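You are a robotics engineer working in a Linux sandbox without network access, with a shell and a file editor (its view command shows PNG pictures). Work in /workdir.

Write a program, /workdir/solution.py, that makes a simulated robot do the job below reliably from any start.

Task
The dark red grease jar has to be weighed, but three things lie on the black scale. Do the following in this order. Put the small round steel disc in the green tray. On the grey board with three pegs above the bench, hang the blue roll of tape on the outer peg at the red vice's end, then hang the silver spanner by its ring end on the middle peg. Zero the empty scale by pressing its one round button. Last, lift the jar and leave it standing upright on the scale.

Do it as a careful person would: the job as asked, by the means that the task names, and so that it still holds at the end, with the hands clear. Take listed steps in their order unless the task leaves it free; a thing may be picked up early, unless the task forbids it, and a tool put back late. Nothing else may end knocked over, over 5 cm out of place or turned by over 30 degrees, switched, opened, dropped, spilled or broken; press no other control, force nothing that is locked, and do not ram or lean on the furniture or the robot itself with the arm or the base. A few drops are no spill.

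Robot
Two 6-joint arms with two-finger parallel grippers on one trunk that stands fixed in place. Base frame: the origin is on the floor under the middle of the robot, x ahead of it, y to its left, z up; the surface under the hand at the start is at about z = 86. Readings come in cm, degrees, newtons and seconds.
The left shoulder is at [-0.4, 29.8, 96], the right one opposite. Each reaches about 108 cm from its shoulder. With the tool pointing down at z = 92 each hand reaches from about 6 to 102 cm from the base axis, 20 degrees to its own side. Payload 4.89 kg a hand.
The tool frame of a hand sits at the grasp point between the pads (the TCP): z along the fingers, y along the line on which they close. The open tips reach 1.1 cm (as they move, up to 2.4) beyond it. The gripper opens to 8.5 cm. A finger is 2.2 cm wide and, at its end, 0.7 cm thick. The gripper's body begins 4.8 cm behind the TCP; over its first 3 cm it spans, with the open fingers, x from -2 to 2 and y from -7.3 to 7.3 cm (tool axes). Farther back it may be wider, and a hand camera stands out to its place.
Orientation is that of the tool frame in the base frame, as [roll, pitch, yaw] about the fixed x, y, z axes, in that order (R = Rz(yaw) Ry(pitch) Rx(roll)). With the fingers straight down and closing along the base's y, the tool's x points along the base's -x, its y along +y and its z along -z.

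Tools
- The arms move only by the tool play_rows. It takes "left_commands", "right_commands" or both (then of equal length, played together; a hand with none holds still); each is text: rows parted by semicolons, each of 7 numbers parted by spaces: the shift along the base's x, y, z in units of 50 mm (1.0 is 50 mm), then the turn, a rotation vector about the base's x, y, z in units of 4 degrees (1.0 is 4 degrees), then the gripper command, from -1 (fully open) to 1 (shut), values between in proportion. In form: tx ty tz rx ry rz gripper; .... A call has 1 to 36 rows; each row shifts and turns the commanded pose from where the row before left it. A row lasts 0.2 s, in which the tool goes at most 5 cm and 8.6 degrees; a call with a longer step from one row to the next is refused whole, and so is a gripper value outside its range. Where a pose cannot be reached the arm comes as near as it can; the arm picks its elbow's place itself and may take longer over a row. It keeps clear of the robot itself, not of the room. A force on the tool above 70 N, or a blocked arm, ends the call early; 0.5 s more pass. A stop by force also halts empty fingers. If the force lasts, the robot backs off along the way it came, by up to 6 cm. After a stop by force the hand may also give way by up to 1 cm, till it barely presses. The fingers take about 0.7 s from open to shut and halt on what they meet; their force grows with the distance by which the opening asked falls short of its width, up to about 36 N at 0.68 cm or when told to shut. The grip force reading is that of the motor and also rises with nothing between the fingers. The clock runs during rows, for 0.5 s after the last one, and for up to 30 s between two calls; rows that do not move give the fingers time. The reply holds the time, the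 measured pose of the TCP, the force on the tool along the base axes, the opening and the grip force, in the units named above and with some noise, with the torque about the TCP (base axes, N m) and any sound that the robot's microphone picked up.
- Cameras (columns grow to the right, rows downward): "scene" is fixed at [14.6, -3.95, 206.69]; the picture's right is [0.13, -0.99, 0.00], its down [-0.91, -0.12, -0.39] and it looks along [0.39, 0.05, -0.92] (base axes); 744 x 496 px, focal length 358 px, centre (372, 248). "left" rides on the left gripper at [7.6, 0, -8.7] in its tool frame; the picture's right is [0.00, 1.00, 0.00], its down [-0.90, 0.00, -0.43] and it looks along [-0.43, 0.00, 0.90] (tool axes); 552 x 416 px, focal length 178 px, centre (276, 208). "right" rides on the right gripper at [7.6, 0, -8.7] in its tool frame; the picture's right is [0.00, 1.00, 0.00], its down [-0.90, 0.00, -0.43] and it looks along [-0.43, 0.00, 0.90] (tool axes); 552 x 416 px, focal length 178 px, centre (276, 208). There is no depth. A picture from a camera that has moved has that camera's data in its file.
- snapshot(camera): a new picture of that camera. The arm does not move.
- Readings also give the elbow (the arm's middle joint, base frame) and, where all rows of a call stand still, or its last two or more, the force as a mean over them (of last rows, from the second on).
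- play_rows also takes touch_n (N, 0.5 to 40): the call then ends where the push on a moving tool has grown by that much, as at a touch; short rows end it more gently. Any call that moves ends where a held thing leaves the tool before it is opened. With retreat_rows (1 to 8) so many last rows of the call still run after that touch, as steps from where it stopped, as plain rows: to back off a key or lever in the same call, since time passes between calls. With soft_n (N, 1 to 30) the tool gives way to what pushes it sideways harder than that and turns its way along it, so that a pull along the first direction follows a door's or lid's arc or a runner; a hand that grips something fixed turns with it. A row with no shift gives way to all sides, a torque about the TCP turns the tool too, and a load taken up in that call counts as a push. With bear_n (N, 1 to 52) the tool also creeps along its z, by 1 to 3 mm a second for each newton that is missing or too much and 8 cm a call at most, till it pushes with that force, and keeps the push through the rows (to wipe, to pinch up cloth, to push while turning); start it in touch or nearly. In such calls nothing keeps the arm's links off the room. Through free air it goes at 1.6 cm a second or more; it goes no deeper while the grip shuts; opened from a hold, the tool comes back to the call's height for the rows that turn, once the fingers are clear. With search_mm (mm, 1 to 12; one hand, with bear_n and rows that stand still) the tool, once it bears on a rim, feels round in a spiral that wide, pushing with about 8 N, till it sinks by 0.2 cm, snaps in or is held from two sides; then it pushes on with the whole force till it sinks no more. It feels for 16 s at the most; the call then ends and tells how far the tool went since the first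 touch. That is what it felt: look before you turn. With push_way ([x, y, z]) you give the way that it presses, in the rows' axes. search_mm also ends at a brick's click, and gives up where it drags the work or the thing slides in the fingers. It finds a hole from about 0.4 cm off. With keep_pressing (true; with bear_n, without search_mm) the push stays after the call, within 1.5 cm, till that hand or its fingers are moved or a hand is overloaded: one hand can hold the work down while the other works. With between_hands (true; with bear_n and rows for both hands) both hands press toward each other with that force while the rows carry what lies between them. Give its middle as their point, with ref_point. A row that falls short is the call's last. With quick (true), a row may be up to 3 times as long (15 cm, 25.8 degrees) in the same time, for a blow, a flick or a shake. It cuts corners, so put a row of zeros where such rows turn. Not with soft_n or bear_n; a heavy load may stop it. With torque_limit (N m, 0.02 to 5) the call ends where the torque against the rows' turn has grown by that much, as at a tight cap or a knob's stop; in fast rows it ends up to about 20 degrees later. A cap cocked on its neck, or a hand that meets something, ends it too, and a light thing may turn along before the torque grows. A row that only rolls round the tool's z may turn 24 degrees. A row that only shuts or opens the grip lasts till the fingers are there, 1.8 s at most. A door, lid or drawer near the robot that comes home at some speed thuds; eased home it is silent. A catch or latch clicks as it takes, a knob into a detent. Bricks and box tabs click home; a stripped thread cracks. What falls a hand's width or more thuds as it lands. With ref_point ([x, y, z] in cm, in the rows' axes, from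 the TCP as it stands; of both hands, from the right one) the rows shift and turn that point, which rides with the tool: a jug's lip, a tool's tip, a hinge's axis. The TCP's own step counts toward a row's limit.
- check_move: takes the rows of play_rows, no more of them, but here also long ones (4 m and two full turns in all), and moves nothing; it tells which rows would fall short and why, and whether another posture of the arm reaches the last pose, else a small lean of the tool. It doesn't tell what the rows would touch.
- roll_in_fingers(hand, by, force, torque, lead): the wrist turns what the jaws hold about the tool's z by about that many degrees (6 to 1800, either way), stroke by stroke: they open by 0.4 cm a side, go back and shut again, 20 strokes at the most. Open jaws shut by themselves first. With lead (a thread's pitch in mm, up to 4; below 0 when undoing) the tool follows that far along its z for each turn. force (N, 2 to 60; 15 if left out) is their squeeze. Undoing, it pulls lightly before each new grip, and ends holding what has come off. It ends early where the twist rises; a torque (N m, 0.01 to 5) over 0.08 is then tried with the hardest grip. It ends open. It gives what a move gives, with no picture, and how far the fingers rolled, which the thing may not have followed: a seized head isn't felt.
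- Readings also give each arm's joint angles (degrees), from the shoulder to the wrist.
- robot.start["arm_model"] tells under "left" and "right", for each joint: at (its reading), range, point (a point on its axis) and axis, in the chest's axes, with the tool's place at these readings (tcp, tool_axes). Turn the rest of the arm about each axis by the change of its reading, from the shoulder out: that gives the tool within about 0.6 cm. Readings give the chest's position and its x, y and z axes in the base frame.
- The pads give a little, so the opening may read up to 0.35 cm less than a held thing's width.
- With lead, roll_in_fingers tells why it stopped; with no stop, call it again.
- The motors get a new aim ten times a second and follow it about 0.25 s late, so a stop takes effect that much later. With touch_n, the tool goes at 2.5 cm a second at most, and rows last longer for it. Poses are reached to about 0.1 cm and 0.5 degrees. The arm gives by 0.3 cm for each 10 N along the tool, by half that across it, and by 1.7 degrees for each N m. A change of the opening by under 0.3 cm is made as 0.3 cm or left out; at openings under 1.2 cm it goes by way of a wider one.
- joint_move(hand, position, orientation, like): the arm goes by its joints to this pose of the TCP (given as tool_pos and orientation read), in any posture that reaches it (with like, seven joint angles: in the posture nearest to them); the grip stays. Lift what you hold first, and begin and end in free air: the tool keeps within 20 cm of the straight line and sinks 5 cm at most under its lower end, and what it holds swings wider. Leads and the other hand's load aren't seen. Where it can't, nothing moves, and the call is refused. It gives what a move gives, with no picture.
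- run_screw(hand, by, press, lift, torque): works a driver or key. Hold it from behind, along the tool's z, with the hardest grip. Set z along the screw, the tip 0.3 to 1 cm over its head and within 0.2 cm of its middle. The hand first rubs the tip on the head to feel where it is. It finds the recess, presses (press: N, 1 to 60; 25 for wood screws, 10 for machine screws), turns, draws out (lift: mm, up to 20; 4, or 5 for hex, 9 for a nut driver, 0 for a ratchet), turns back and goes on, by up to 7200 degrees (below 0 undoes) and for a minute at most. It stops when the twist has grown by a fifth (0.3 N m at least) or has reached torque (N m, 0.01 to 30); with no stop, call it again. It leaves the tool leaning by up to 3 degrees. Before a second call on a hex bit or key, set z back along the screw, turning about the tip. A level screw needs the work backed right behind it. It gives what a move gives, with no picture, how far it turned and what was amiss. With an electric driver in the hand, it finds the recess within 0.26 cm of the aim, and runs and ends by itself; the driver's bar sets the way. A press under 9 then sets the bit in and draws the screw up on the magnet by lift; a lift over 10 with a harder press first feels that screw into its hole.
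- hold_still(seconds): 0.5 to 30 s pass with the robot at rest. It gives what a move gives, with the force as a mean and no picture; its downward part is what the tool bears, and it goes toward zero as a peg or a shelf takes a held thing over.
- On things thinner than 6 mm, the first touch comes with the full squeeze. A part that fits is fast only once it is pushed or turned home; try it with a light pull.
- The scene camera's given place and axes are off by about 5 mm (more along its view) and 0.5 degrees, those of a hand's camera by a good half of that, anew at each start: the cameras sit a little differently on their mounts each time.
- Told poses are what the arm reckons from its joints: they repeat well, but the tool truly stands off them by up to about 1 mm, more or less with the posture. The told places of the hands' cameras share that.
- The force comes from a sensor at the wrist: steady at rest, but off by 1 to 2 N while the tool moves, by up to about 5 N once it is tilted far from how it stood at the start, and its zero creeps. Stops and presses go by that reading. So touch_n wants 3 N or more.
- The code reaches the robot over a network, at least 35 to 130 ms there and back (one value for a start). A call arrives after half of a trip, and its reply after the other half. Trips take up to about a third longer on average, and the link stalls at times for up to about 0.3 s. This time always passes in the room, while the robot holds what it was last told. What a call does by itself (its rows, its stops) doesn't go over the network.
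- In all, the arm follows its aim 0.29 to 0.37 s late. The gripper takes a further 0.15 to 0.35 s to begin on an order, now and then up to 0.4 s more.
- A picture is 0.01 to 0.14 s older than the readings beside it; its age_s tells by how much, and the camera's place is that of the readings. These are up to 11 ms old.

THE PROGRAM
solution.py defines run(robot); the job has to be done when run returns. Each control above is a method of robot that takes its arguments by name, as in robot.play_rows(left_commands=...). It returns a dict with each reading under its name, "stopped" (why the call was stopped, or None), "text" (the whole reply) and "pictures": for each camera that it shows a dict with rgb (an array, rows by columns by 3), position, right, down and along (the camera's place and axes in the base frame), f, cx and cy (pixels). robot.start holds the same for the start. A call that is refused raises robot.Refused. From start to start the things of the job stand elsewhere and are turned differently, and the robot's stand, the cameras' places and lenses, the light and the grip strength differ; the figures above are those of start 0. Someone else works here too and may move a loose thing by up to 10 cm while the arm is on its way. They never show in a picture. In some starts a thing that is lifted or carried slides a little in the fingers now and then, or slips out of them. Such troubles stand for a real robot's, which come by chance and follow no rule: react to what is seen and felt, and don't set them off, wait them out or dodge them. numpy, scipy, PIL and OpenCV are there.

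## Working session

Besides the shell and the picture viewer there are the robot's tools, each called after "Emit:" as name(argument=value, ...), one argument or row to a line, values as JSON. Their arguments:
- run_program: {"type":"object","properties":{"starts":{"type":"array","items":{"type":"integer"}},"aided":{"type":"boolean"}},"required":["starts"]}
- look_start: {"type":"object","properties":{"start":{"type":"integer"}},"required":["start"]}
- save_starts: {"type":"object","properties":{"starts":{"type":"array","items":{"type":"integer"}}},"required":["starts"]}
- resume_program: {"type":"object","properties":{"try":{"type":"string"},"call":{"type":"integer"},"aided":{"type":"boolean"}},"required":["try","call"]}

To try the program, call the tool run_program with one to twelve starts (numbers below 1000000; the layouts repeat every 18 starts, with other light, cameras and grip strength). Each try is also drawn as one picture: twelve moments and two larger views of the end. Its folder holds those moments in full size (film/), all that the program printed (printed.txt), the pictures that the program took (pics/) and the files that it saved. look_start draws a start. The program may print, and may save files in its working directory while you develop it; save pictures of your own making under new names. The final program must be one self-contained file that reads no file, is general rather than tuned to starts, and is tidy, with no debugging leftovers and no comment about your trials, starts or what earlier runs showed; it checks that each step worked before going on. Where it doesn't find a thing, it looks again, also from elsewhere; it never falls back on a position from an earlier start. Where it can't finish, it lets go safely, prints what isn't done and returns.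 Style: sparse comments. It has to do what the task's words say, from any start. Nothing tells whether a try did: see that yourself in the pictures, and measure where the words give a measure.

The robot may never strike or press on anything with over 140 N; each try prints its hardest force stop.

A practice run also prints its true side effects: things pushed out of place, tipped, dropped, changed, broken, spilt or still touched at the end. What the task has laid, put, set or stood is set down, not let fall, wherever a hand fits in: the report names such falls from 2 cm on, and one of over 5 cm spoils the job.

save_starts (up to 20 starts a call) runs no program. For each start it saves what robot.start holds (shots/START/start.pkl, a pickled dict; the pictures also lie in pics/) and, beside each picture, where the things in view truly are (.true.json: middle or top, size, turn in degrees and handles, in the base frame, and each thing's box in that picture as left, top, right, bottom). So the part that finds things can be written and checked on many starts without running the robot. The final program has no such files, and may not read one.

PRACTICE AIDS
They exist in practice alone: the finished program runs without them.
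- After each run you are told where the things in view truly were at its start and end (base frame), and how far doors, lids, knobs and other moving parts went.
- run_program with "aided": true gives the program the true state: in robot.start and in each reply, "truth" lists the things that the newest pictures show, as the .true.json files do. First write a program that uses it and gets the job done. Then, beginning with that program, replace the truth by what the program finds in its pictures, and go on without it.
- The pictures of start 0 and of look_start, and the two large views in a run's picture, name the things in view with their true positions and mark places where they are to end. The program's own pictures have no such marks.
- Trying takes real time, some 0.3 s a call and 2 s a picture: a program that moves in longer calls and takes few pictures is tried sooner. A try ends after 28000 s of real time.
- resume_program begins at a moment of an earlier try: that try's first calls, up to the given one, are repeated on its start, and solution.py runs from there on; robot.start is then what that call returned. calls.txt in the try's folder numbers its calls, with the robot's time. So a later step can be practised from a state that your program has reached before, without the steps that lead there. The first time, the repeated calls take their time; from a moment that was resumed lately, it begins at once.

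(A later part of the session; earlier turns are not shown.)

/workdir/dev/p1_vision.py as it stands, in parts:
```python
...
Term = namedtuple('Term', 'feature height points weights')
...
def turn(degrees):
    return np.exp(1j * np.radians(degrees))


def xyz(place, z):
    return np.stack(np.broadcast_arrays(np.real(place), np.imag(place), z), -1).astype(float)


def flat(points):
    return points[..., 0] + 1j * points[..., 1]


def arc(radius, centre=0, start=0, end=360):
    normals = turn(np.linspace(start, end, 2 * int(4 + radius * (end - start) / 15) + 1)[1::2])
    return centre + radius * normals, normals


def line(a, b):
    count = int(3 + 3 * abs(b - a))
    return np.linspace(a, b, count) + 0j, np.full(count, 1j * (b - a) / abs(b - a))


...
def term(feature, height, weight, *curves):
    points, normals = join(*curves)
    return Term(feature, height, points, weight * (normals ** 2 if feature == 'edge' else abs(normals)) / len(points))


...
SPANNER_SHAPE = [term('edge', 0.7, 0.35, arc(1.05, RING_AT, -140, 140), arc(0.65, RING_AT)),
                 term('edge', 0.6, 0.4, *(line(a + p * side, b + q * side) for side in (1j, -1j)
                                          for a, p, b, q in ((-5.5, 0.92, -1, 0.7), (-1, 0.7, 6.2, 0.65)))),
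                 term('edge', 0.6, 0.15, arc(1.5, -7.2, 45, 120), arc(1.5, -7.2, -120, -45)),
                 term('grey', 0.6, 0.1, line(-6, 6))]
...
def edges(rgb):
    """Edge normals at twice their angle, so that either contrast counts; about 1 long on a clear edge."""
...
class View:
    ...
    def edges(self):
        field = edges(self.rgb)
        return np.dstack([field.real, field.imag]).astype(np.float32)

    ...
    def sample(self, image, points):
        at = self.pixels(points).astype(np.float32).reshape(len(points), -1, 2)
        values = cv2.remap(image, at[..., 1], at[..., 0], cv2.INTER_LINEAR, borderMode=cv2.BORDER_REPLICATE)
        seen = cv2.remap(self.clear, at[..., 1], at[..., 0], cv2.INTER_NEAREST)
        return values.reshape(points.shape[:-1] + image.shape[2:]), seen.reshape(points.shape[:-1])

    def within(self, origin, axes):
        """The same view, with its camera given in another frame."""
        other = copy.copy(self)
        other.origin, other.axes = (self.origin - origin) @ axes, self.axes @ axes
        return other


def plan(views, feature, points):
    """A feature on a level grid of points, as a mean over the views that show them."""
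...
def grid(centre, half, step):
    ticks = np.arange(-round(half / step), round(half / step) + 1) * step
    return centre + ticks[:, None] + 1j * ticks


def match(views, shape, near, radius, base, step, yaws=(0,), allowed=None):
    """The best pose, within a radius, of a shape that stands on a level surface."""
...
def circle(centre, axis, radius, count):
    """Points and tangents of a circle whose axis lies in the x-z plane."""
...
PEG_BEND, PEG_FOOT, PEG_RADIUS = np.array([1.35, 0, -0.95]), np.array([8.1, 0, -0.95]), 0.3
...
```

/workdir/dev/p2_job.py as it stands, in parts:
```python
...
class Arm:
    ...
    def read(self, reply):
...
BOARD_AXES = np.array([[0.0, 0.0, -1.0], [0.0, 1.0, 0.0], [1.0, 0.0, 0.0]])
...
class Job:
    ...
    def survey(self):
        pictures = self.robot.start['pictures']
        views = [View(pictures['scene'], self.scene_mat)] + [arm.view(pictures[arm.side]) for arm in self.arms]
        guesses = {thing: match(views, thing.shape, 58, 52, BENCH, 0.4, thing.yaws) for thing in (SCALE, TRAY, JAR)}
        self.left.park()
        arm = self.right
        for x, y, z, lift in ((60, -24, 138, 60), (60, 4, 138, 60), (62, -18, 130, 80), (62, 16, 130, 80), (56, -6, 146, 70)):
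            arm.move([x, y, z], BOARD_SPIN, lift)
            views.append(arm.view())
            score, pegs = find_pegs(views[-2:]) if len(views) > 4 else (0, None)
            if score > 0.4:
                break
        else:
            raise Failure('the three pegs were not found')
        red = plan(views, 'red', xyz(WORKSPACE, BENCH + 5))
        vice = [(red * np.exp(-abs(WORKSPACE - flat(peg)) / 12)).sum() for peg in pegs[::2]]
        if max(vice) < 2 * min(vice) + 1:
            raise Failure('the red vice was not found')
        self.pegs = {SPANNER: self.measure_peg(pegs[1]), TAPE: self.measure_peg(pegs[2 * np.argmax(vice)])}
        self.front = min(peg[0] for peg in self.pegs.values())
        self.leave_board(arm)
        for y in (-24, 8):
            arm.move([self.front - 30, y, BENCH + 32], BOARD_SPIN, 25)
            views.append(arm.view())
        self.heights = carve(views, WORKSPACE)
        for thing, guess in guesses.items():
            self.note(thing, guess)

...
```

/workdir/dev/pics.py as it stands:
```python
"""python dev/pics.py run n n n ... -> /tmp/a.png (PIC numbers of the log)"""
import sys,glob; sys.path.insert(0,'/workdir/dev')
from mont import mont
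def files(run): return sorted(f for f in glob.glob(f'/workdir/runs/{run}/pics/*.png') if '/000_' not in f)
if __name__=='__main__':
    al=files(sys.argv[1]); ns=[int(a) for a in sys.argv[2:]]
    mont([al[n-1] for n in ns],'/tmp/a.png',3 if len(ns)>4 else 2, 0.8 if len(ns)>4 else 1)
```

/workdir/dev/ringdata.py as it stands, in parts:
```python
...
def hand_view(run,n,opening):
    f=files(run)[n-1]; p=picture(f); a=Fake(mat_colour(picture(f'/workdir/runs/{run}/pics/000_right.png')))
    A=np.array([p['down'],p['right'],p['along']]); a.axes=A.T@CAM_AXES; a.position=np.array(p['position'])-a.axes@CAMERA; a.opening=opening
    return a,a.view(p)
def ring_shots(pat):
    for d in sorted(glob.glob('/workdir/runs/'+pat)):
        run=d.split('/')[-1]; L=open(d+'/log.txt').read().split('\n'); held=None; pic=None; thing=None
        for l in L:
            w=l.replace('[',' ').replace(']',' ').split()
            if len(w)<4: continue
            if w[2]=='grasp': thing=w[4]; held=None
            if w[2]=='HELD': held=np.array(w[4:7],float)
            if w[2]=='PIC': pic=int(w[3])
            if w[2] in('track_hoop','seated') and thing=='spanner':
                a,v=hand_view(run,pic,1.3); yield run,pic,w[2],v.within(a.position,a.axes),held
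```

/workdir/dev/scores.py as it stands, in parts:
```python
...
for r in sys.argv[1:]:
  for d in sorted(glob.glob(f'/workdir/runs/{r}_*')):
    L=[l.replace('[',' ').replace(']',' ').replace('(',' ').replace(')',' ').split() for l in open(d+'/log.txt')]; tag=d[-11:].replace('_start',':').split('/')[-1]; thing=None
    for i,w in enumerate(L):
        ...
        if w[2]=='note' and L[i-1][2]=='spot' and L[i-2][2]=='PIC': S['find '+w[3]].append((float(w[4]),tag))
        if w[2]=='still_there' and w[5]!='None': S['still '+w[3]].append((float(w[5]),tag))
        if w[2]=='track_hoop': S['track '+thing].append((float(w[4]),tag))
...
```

```bash
cd /workdir/dev && sed -i "s/thing=None/thing='?'/" scores.py && python scores.py 009 012 013 014 015
```

```text
button          34 med 0.75 0.67@015:50 0.68@013:26 0.68@015:48 0.69@014:26
find disc       44 med 0.94 0.74@012:36 0.79@009:28 0.8@014:28 0.83@009:19
find jar        82 med 0.81 0.54@015:39 0.56@015:44 0.69@015:44 0.7@015:44
find scale      73 med 0.73 0.63@009:21 0.63@015:39 0.63@015:45 0.64@009:23
find spanner    42 med 0.68 0.55@009:25 0.55@015:43 0.56@015:50 0.57@009:26
find tape       39 med 0.96 0.91@015:37 0.93@009:28 0.93@014:28 0.93@015:42
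hangs spanner   34 med 0.53 0.41@012:33 0.43@009:26 0.44@015:50 0.46@009:27
hangs tape      37 med 0.6 0.55@015:39 0.55@015:46 0.56@012:36 0.57@012:35
nonzero         34 med 4.95 4.9@009:19 4.9@009:23 4.9@012:29 4.9@012:31
peg             152 med 0.58 0.53@012:31 0.53@012:31 0.53@014:26 0.53@014:26
pegs            38 med 0.65 0.54@012:32 0.58@012:33 0.6@012:35 0.6@014:35
seated ?        33 med 0.62 0.31@012:32 0.33@009:19 0.34@012:34 0.37@012:31
seated spanner  19 med 0.52 0.28@013:25 0.31@013:38 0.32@013:26 0.34@013:35
seated tape     19 med 0.61 0.58@015:37 0.59@014:26 0.59@014:35 0.59@015:44
still disc      119 med 0.89 0.65@015:42 0.67@015:37 0.73@015:42 0.74@009:28
still jar       91 med 0.69 0.5@015:44 0.5@015:44 0.5@015:44 0.54@015:44
still spanner   125 med 0.74 0.57@015:48 0.58@012:31 0.6@012:31 0.62@015:48
still tape      74 med 0.91 0.71@015:37 0.75@015:37 0.78@009:28 0.79@014:28
still tray      74 med 0.72 0.54@012:36 0.55@009:21 0.56@014:35 0.57@009:24
track ?         68 med 0.64 0.11@009:28 0.52@012:36 0.53@012:34 0.54@009:19
track spanner   38 med 0.67 0.37@013:35 0.38@013:26 0.38@013:38 0.4@013:25
track tape      38 med 0.64 0.6@015:37 0.61@015:37 0.62@014:26 0.62@014:35
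zero            68 med -2.9 -3.0@009:18 -3.0@012:33 -3.0@013:25 -3.0@015:37
```

```bash
cd /workdir && cat > dev/items.py <<'E'
import sys; sys.path.insert(0,'/workdir/dev')
from ringdata import *
from multiprocessing import Pool
def collect(name,runs,least):
    items=[]
    for r in runs:
      for d in sorted(glob.glob(f'/workdir/runs/{r}_*')):
        run=d.split('/')[-1]; pic=None;op=8.5; cam=None
        for l in open(d+'/log.txt'):
            w=l.replace('[',' ').replace(']',' ').replace('(',' ').replace(')',' ').split()
            if len(w)<4: continue
            if w[2]=='PIC': pic=int(w[3]); cam=w[4]
            if w[-2]=='op': op=float(w[-1])
            if cam=='right' and w[2] in('spot','still_there') and w[3]==name and w[5]!='None' and float(w[5])>least: items.append((run,pic,op,w[2],float(w[5]),float(w[6])+1j*float(w[7]),float(w[8]),float(w[9])))
    return items
E
cat > /tmp/t3.py <<'E'
import sys; sys.path.insert(0,'/workdir/dev')
from items import *
items=[i for i in collect('spanner',['009','012','013','014','015'],0.4) if i[3]=='spot']
print(len(items),sorted(round(i[4],2) for i in items)[:14])
items.sort(key=lambda i:i[4]); tiles=[]; acc=0
for k,it in enumerate(items):
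    run,pic,op,kind,sc,pl,yaw,base=it; a,v=hand_view(run,pic,op)
    cells=pl+(np.arange(-9.5,9.5,.07)[None]+1j*np.arange(-2.2,2.2,.07)[:,None])*turn(yaw)
    rgb=v.sample(v.rgb,xyz(cells,base+.65))[0]; acc=acc+abs(edges(rgb))/len(items)
    if k<5 or k==len(items)-1: tiles.append(np.clip(rgb*100,0,255))
tiles.append(np.dstack([acc*255]*3))
out=[]
for t in tiles:
    t=cv2.resize(t.astype(np.uint8),None,fx=2.4,fy=2.4,interpolation=cv2.INTER_CUBIC); u=t.copy()
    for p in SPANNER_SHAPE[:3]:
        for q in p.points: cv2.circle(u,(int((q.real+9.5+.035)/.07*2.4),int((q.imag+2.2+.035)/.07*2.4)),1,(255,0,0),-1)
    out.append(np.hstack([t,u]))
Image.fromarray(np.vstack(out)).save('/tmp/a.png')
E
python /tmp/t3.py
```

```text
149 [0.41, 0.41, 0.41, 0.41, 0.41, 0.41, 0.41, 0.41, 0.41, 0.41, 0.41, 0.42, 0.42, 0.42]
```

View /tmp/a.png

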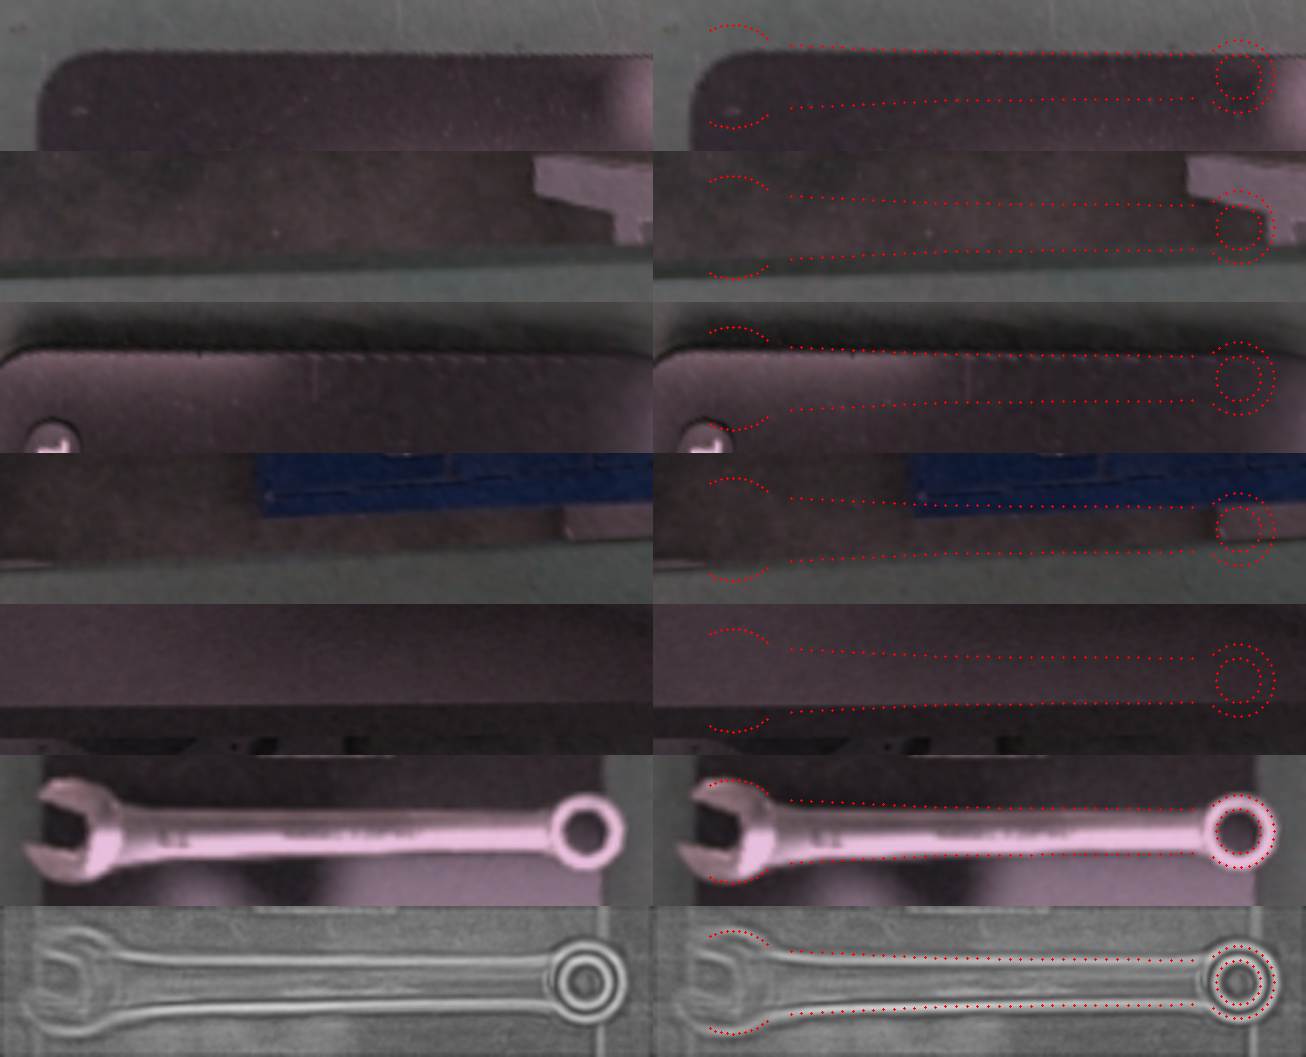

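```bash
cd /workdir && cat > /tmp/t3.py <<'E'
import sys,pickle; sys.path.insert(0,'/workdir/dev')
from items import *
items=[i for i in collect('spanner',['009','012','013','014','015'],0.3) if i[3]=='spot']
def stage(it):
    L=open(f'/workdir/runs/{it[0]}/log.txt').read(); return L.index(f'PIC {it[1]} right')<(L.index('hangs spanner') if 'hangs spanner' in L else L.index('slipped') if 0 else 1e9)
true=[i for i in items if stage(i) and i[4]>=0.5 and i[7]>87]; false=[i for i in items if i not in true]
pickle.dump((true,false),open('/tmp/sp.pkl','wb'))
print(len(true),sorted(round(i[4],2) for i in true)[:14],len(false),sorted(round(i[4],2) for i in false)[-10:])
true.sort(key=lambda i:i[4]); tiles=[]; acc=0
for k,it in enumerate(true):
    run,pic,op,kind,sc,pl,yaw,base=it; a,v=hand_view(run,pic,op)
    cells=pl+(np.arange(-9.5,9.5,.07)[None]+1j*np.arange(-2.2,2.2,.07)[:,None])*turn(yaw)
    rgb=v.sample(v.rgb,xyz(cells,base+.65))[0]; acc=acc+abs(edges(rgb))/len(true)
    if k<6: tiles.append(np.clip(rgb*100,0,255)); print(it,[round(match([v],[t],pl,.1,base,.14,(yaw,)).score,2) for t in SPANNER_SHAPE])
tiles.append(np.dstack([acc*255]*3))
out=[]
for t in tiles:
    t=cv2.resize(t.astype(np.uint8),None,fx=2.4,fy=2.4,interpolation=cv2.INTER_CUBIC); u=t.copy()
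    for p in SPANNER_SHAPE[:3]:
        for q in p.points: cv2.circle(u,(int((q.real+9.5+.035)/.07*2.4),int((q.imag+2.2+.035)/.07*2.4)),1,(255,0,0),-1)
    out.append(np.hstack([t,u]))
Image.fromarray(np.vstack(out)).save('/tmp/a.png')
E
python /tmp/t3.py
```

```text
79 [0.5, 0.55, 0.55, 0.56, 0.57, 0.59, 0.59, 0.61, 0.61, 0.62, 0.63, 0.63, 0.64, 0.64] 107 [0.52, 0.52, 0.54, 0.54, 0.54, 0.56, 0.56, 0.56, 0.57, 0.57]
('012_start38', 68, 3.18, 'spot', 0.5, (20.15-10.52j), -90.41, 87.8) [np.float64(0.05), np.float64(0.32), np.float64(0.05), np.float64(0.1)]
('009_start25', 25, 8.53, 'spot', 0.55, (40.13-16.53j), -84.73, 87.8) [np.float64(0.19), np.float64(0.2), np.float64(0.08), np.float64(0.1)]
('015_start43', 25, 8.52, 'spot', 0.55, (40.28-16.49j), -84.76, 87.8) [np.float64(0.2), np.float64(0.2), np.float64(0.08), np.float64(0.1)]
('015_start50', 25, 8.53, 'spot', 0.56, (56.7-12.07j), -84.32, 87.8) [np.float64(0.18), np.float64(0.25), np.float64(0.05), np.float64(0.1)]
('009_start26', 30, 3.2, 'spot', 0.57, (59.89-10.62j), 83.46, 87.8) [np.float64(0.26), np.float64(0.19), np.float64(0.11), np.float64(0.1)]
('012_start32', 25, 8.51, 'spot', 0.59, (56.73-11.74j), -82.69, 87.8) [np.float64(0.15), np.float64(0.27), np.float64(0.1), np.float64(0.1)]
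```

View /tmp/a.png

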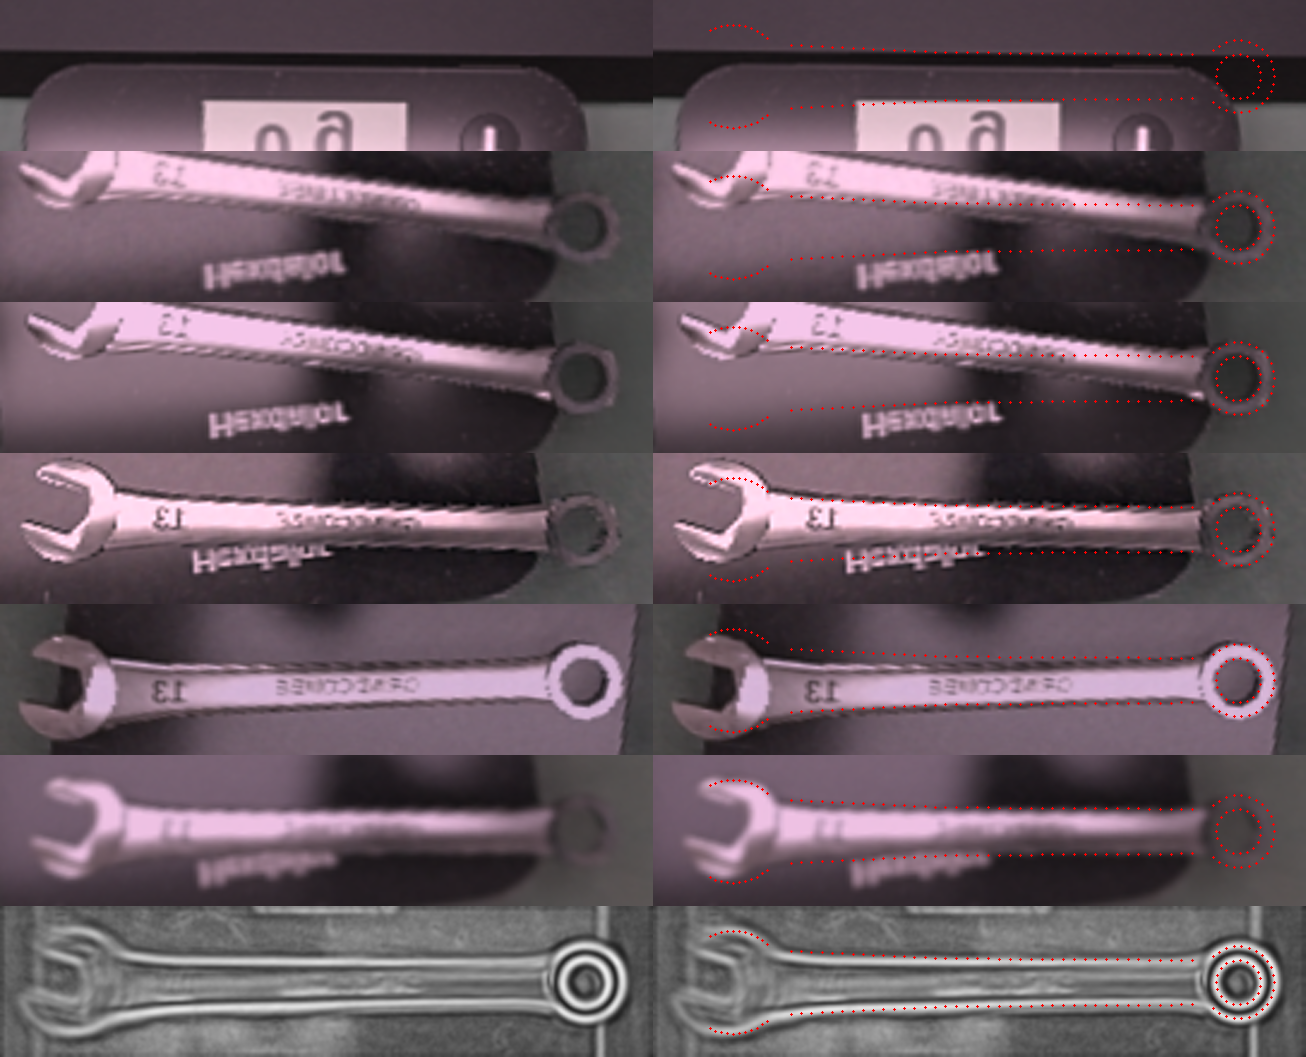

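```bash
cd /workdir && cat > dev/fit_sp.py <<'E'
import sys,pickle; sys.path.insert(0,'/workdir/dev')
from items import *
RUNS=['009','012','013','014','015']
al=collect('spanner',RUNS,0.0)
pos=[];neg=[]
for run in sorted({i[0] for i in al}):
    its=[i for i in al if i[0]==run]
    for k,i in enumerate(its):
        if i[3]=='still_there' and i[4]>0.6: pos.append(i)
        elif i[3]=='spot':
            nxt=[j for j in its[k+1:k+4] if j[3]=='still_there']
            if nxt and abs(nxt[-1][5]-i[5])<2.5 and i[4]>0.5: j=max((j for j in nxt if abs(j[5]-i[5])<2.5),key=lambda j:j[4]); pos.append(i[:5]+j[5:])
            elif not nxt and run in('009_start28','012_start35','012_start38') and i[1]>31: neg.append(i)
seen=set(); neg=[n for n in neg if (n[0],n[1]) not in seen and not seen.add((n[0],n[1]))]
def flanks(*seg): return [line(a+p*s,b+q*s) for s in(1j,-1j) for a,p,b,q in seg]
def across(xs,h): return [line(x-h*1j,x+h*1j) for x in xs]
T={'ring out':('edge',[arc(1.1,7.5,-140,140)]),'ring in':('edge',[arc(0.68,7.5)]),
 'shaft':('edge',flanks((-5.3,0.88,-1,0.66),(-1,0.66,6.1,0.62))),'head':('edge',[arc(1.5,-7.2,45,120),arc(1.5,-7.2,-120,-45)]),
 'beside':('edge',flanks((-5,1.5,6,1.25))),'beyond':('edge',flanks((9,0.6,10.5,0.6),(-9.6,0.9,-11,0.9))),
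 'through':('edge',flanks((-6.3,0.95,-7.8,1.0))),'across':('edge',across(np.arange(-4,6,1.),0.4)),
 'grey':('grey',[line(-6,6)]),'bright':('bright',[line(-6,6)]),'bright side':('bright',flanks((-5,1.4,6,1.15))),
 'bright head':('bright',[arc(0.95,-7.3,-120,120)]),'bright jaw':('bright',[line(-7.8,-10)]),'bright ring':('bright',[arc(0.88,7.5)]),'bright hole':('bright',[arc(0.25,7.5)]),
 'dark':('dark',[line(-6,6)]),'mat':('mat',[line(-6.5,6.5)])}
TERMS=[term(f,0.65,1,*c) for f,c in T.values()]
def merged(w):
    out=[]
    for f in('edge','grey','bright','dark','mat'):
        ts=[(t,x) for t,x in zip(TERMS,w) if t.feature==f and x]
        if ts: out.append(Term(f,0.65,np.concatenate([t.points for t,x in ts]),np.concatenate([t.weights*x for t,x in ts])))
    return out
PX=0.15
def feats(v,s):
    cells=grid(s.place,12,PX); maps={f:plan([v],f,xyz(cells,s.base+.65)) for f in('edge','grey','bright','dark','mat')}; out=[]
    for t in TERMS:
        p=t.points*turn(s.yaw)/PX+(s.place-cells[0,0])/PX; w=t.weights*(turn(2*s.yaw) if t.feature=='edge' else 1)
        out.append((ndimage.map_coordinates(maps[t.feature],[p.real,p.imag],order=1)*np.conj(w)).real.sum())
    return out
def work(a):
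    it,is_pos,w,mine=a; run,pic,op,kind,sc,pl,yaw,base=it; arm,v=hand_view(run,pic,op); sh=merged(w); P=[];N=[]
    if is_pos:
        s=match([v],sh,pl,0.9,base,PX,[yaw-1,yaw+1]); P.append(feats(v,s))
        if kind=='spot' and mine:
            N.append(feats(v,match([v],sh,pl,4,base,PX,[yaw+d for d in range(8,353,4)])))
    elif mine:
        for b in(86,87.8): N.append(feats(v,match([v],sh,flat(v.origin),14,b,PX,range(0,360,4))))
    return P,N
if __name__=='__main__':
    print(len(pos),len(neg),sum(p[7]<87 for p in pos))
    w=np.array([.2,.15,.4,.15,0,0,0,0,.1]+[0]*8); NN=[]
    for itn in range(3):
        with Pool(2) as p: R=p.map(work,[(i,True,w,True) for i in pos]+[(i,False,w,True) for i in neg],4)
        P=np.array([x for r in R for x in r[0]]); N=np.array([x for r in R for x in r[1]]); NN+=list(N)
        print('true',np.sort(P@w)[:6].round(2),np.median(P@w).round(2),'false',np.sort(N@w)[-6:].round(2),flush=True)
        A=np.array(NN)
        def loss(x): return (np.maximum(0,1-(P@x[:-1]-x[-1]))**2).sum()+(np.maximum(0,1+(A@x[:-1]-x[-1]))**2).sum()+0.15*((x[:-1]-8*np.array([.2,.15,.4,.15,0,0,0,0,.1]+[0]*8))**2).sum()
        x=optimize.minimize(loss,np.r_[w*8,4]).x; w=x[:-1]/np.median(P@x[:-1])*0.75
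        print({k:round(float(a),2) for k,a in zip(T,w)},flush=True)
    pickle.dump((P,np.array(NN),w),open('/tmp/spfit.pkl','wb'))
E
OMP_NUM_THREADS=1 timeout 570 python dev/fit_sp.py
```

```text
181 111 0
true [0.54 0.59 0.6  0.6  0.6  0.63] 0.74 false [0.6  0.61 0.61 0.62 0.63 0.67]
{'ring out': 0.27, 'ring in': 0.14, 'shaft': 0.33, 'head': 0.13, 'beside': -0.1, 'beyond': -0.02, 'through': -0.01, 'across': 0.09, 'grey': 0.07, 'bright': 0.09, 'bright side': -0.09, 'bright head': 0.15, 'bright jaw': -0.04, 'bright ring': -0.04, 'bright hole': -0.04, 'dark': -0.15, 'mat': -0.0}
true [0.59 0.6  0.61 0.63 0.63 0.63] 0.75 false [0.55 0.55 0.55 0.56 0.56 0.59]
{'ring out': 0.18, 'ring in': 0.23, 'shaft': 0.3, 'head': 0.19, 'beside': -0.03, 'beyond': -0.0, 'through': -0.03, 'across': 0.11, 'grey': 0.06, 'bright': 0.06, 'bright side': -0.11, 'bright head': 0.15, 'bright jaw': -0.04, 'bright ring': -0.02, 'bright hole': -0.01, 'dark': -0.13, 'mat': 0.0}
true [0.58 0.58 0.61 0.61 0.63 0.63] 0.75 false [0.49 0.5  0.5  0.51 0.51 0.53]
{'ring out': 0.19, 'ring in': 0.25, 'shaft': 0.28, 'head': 0.18, 'beside': -0.02, 'beyond': 0.02, 'through': -0.02, 'across': 0.1, 'grey': 0.05, 'bright': 0.07, 'bright side': -0.1, 'bright head': 0.13, 'bright jaw': -0.03, 'bright ring': -0.02, 'bright hole': -0.01, 'dark': -0.15, 'mat': 0.0}
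```

```bash
cd /workdir && cat > /tmp/t4.py <<'E'
import sys,pickle; sys.path.insert(0,'/workdir/dev')
from fit_sp import *
w=np.zeros(len(T)); 
for k,x in {'ring out':.19,'ring in':.25,'shaft':.28,'head':.18,'across':.1,'grey':.05,'bright':.06,'bright side':-.1,'bright head':.1,'dark':-.15}.items(): w[list(T).index(k)]=x
sh=merged(w)
def wk(a):
    it,is_pos=a; run,pic,op,kind,sc,pl,yaw,base=it; arm,v=hand_view(run,pic,op); out=[]
    if is_pos:
        out.append((1,match([v],sh,pl,0.9,base,PX,[yaw-1,yaw+1]),it))
        if kind=='spot': out.append((2,match([v],sh,pl,4,base,PX,[yaw+d for d in range(8,353,4)]),it))
    else: out+=[(0,match([v],sh,flat(v.origin),14,b,PX,range(0,360,4)),it) for b in(86,87.8)]
    return out
with Pool(2) as p: R=sum(p.map(wk,[(i,True) for i in pos]+[(i,False) for i in neg],4),[])
sel=sorted([r for r in R if r[0]==1],key=lambda r:r[1].score)[:8]+sorted([r for r in R if r[0]==0],key=lambda r:-r[1].score)[:4]+sorted([r for r in R if r[0]==2],key=lambda r:-r[1].score)[:2]
tr={r[2]:r[1].score for r in R if r[0]==1}
print('min lead over wrong pose',sorted(round(tr[r[2]]-r[1].score,2) for r in R if r[0]==2)[:6])
print('spot',sorted(round(r[1].score,2) for r in R if r[0]==1 and r[2][3]=='spot')[:8])
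out=[]
for k,s,it in sel:
    arm,v=hand_view(it[0],it[1],it[2])
    cells=s.place+(np.arange(-9.5,9.5,.07)[None]+1j*np.arange(-2.2,2.2,.07)[:,None])*turn(s.yaw)
    t=cv2.resize(np.clip(v.sample(v.rgb,xyz(cells,s.base+.65))[0]*100,0,255).astype(np.uint8),None,fx=2.2,fy=2.2,interpolation=cv2.INTER_CUBIC)
    for p in TERMS[:4]:
        for q in p.points[::2]: cv2.circle(t,(int((q.real+9.535)/.07*2.2),int((q.imag+2.235)/.07*2.2)),1,(255,0,0),-1)
    cv2.putText(t,f'{k} {s.score:.2f} {it[0]} {it[1]} {it[3]}',(130,14),0,.45,(255,255,0)); out.append(t)
Image.fromarray(np.vstack([np.hstack(out[i:i+2]) for i in range(0,14,2)])).save('/tmp/a.png')
E
OMP_NUM_THREADS=1 python /tmp/t4.py
```

```text
min lead over wrong pose [np.float64(0.07), np.float64(0.15), np.float64(0.19), np.float64(0.19), np.float64(0.2), np.float64(0.2)]
spot [np.float64(0.57), np.float64(0.6), np.float64(0.61), np.float64(0.62), np.float64(0.64), np.float64(0.65), np.float64(0.68), np.float64(0.68)]
```

View /tmp/a.png

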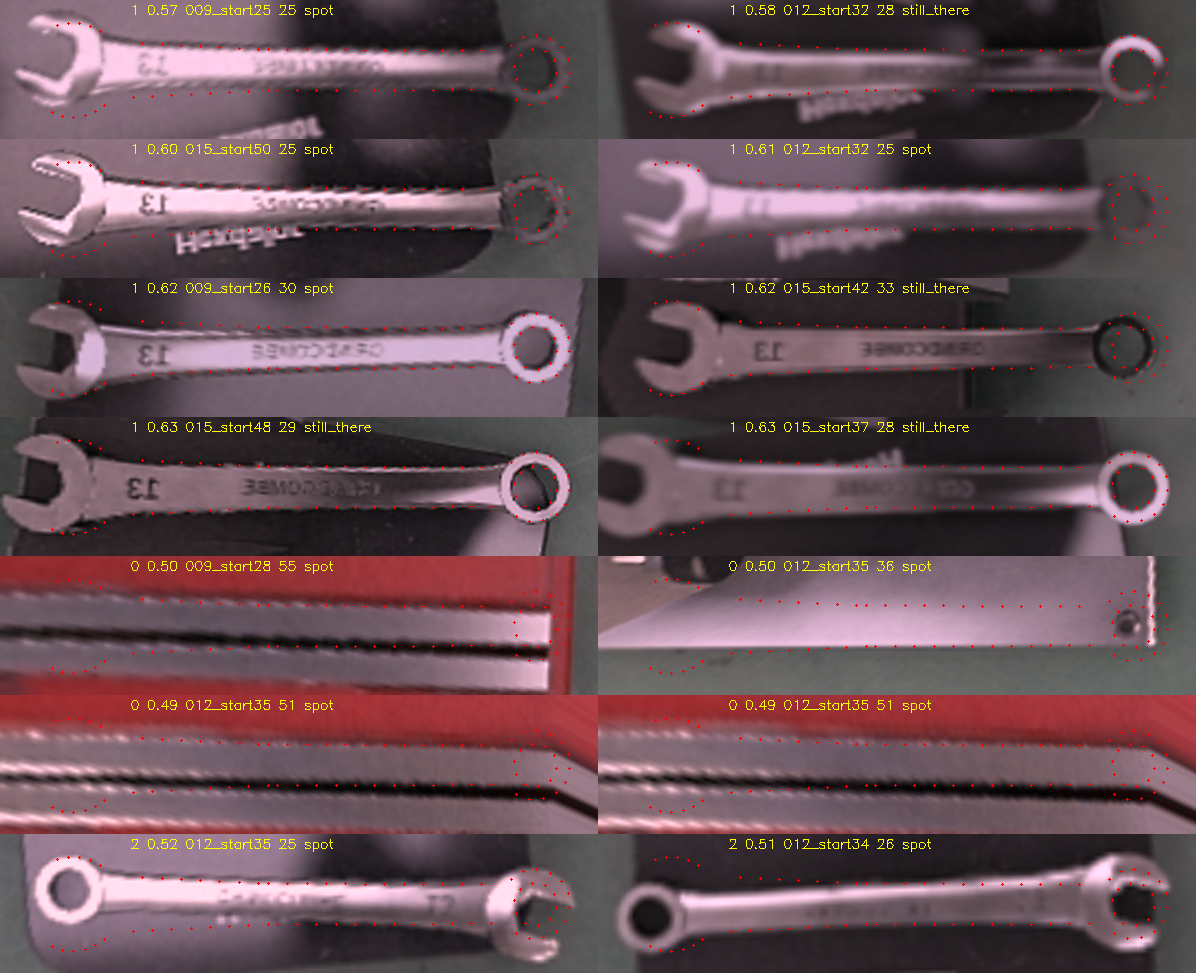

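```bash
cd /workdir && cat > /tmp/t5.py <<'E'
import sys,pickle; sys.path.insert(0,'/workdir/dev')
from fit_sp import *
w=np.zeros(len(T)); 
for k,x in {'ring out':.19,'ring in':.25,'shaft':.28,'head':.18,'across':.1,'grey':.05,'bright':.06,'bright side':-.1,'bright head':.1,'dark':-.15}.items(): w[list(T).index(k)]=x
sh=merged(w)
H={(c,r):term('edge',.65,1,arc(r,c,45,120),arc(r,c,-120,-45)) for c in(-7.2,-7.4,-7.6) for r in(1.35,1.42,1.5)}
H.update({('ro',r):term('edge',.65,1,arc(r,7.5,-140,140)) for r in(1.0,1.05,1.1,1.15)}); H.update({('ri',r):term('edge',.65,1,arc(r,7.5)) for r in(.62,.68,.74)})
H.update({('sh',a,b):term('edge',.65,1,*flanks((-5.3,a,-1,b),(-1,b,6.1,b-.04))) for a in(.82,.88) for b in(.62,.66,.7)})
def wk(it):
    run,pic,op,kind,sc,pl,yaw,base=it; arm,v=hand_view(run,pic,op); s=match([v],sh,pl,0.9,base,PX,[yaw-1,yaw+1])
    cells=grid(s.place,12,PX); m=plan([v],'edge',xyz(cells,base+.65)); out=[]
    for t in H.values():
        p=t.points*turn(s.yaw)/PX+(s.place-cells[0,0])/PX
        out.append((ndimage.map_coordinates(m,[p.real,p.imag],order=1)*np.conj(t.weights*turn(2*s.yaw))).real.sum())
    return out
with Pool(2) as p: R=np.array(p.map(wk,pos))
print({k:round(float(x),2) for k,x in zip(H,R.mean(0))})
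# hanging
E_=[t for t in sh if t.feature=='edge']
tr=[];fa=[]
for r in RUNS:
  for d in sorted(glob.glob(f'/workdir/runs/{r}_*')):
    run=d.split('/')[-1]; pegs=[]
    for l in open(d+'/log.txt'):
        q=l.replace('[',' ').replace(']',' ').split()
        if len(q)<4: continue
        if q[2]=='measure_peg': pegs.append(np.array(q[4:7],float))
        if q[2]=='PIC': pic=int(q[3])
        if q[2]=='hangs':
            a,v=hand_view(run,pic,3.5 if q[3]=='spanner' else 8.5)
            peg=pegs[0] if q[3]=='spanner' else pegs[1]
            v=v.within(peg+[0,0,PEG_BEND[2]],BOARD_AXES)
            s=[max(match([v],S,-7.9,2.5,-dp,0.12,range(-15,16,3)).score for dp in(4.5,3,6)) for S in(SPANNER_SHAPE,sh,E_)]
            (tr if q[3]=='spanner' and q[5]=='True' else fa).append(s)
print('hung',np.sort(tr,0)[:3].round(2).T,'bare',np.sort(fa,0)[-3:].round(2).T,len(tr),len(fa))
E
OMP_NUM_THREADS=1 python /tmp/t5.py
```

```text
{(-7.2, 1.35): 0.47, (-7.2, 1.42): 0.54, (-7.2, 1.5): 0.54, (-7.4, 1.35): 0.43, (-7.4, 1.42): 0.53, (-7.4, 1.5): 0.57, (-7.6, 1.35): 0.36, (-7.6, 1.42): 0.44, (-7.6, 1.5): 0.5, ('ro', 1.0): 0.51, ('ro', 1.05): 0.62, ('ro', 1.1): 0.67, ('ro', 1.15): 0.63, ('ri', 0.62): 0.7, ('ri', 0.68): 0.71, ('ri', 0.74): 0.61, ('sh', 0.82, 0.62): 0.78, ('sh', 0.82, 0.66): 0.79, ('sh', 0.82, 0.7): 0.78, ('sh', 0.88, 0.62): 0.77, ('sh', 0.88, 0.66): 0.78, ('sh', 0.88, 0.7): 0.77}
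hung [[0.41 0.45 0.47]
 [0.26 0.29 0.31]
 [0.32 0.32 0.34]] bare [[0.22 0.23 0.24]
 [0.31 0.31 0.33]
 [0.2  0.2  0.22]] 34 37
```

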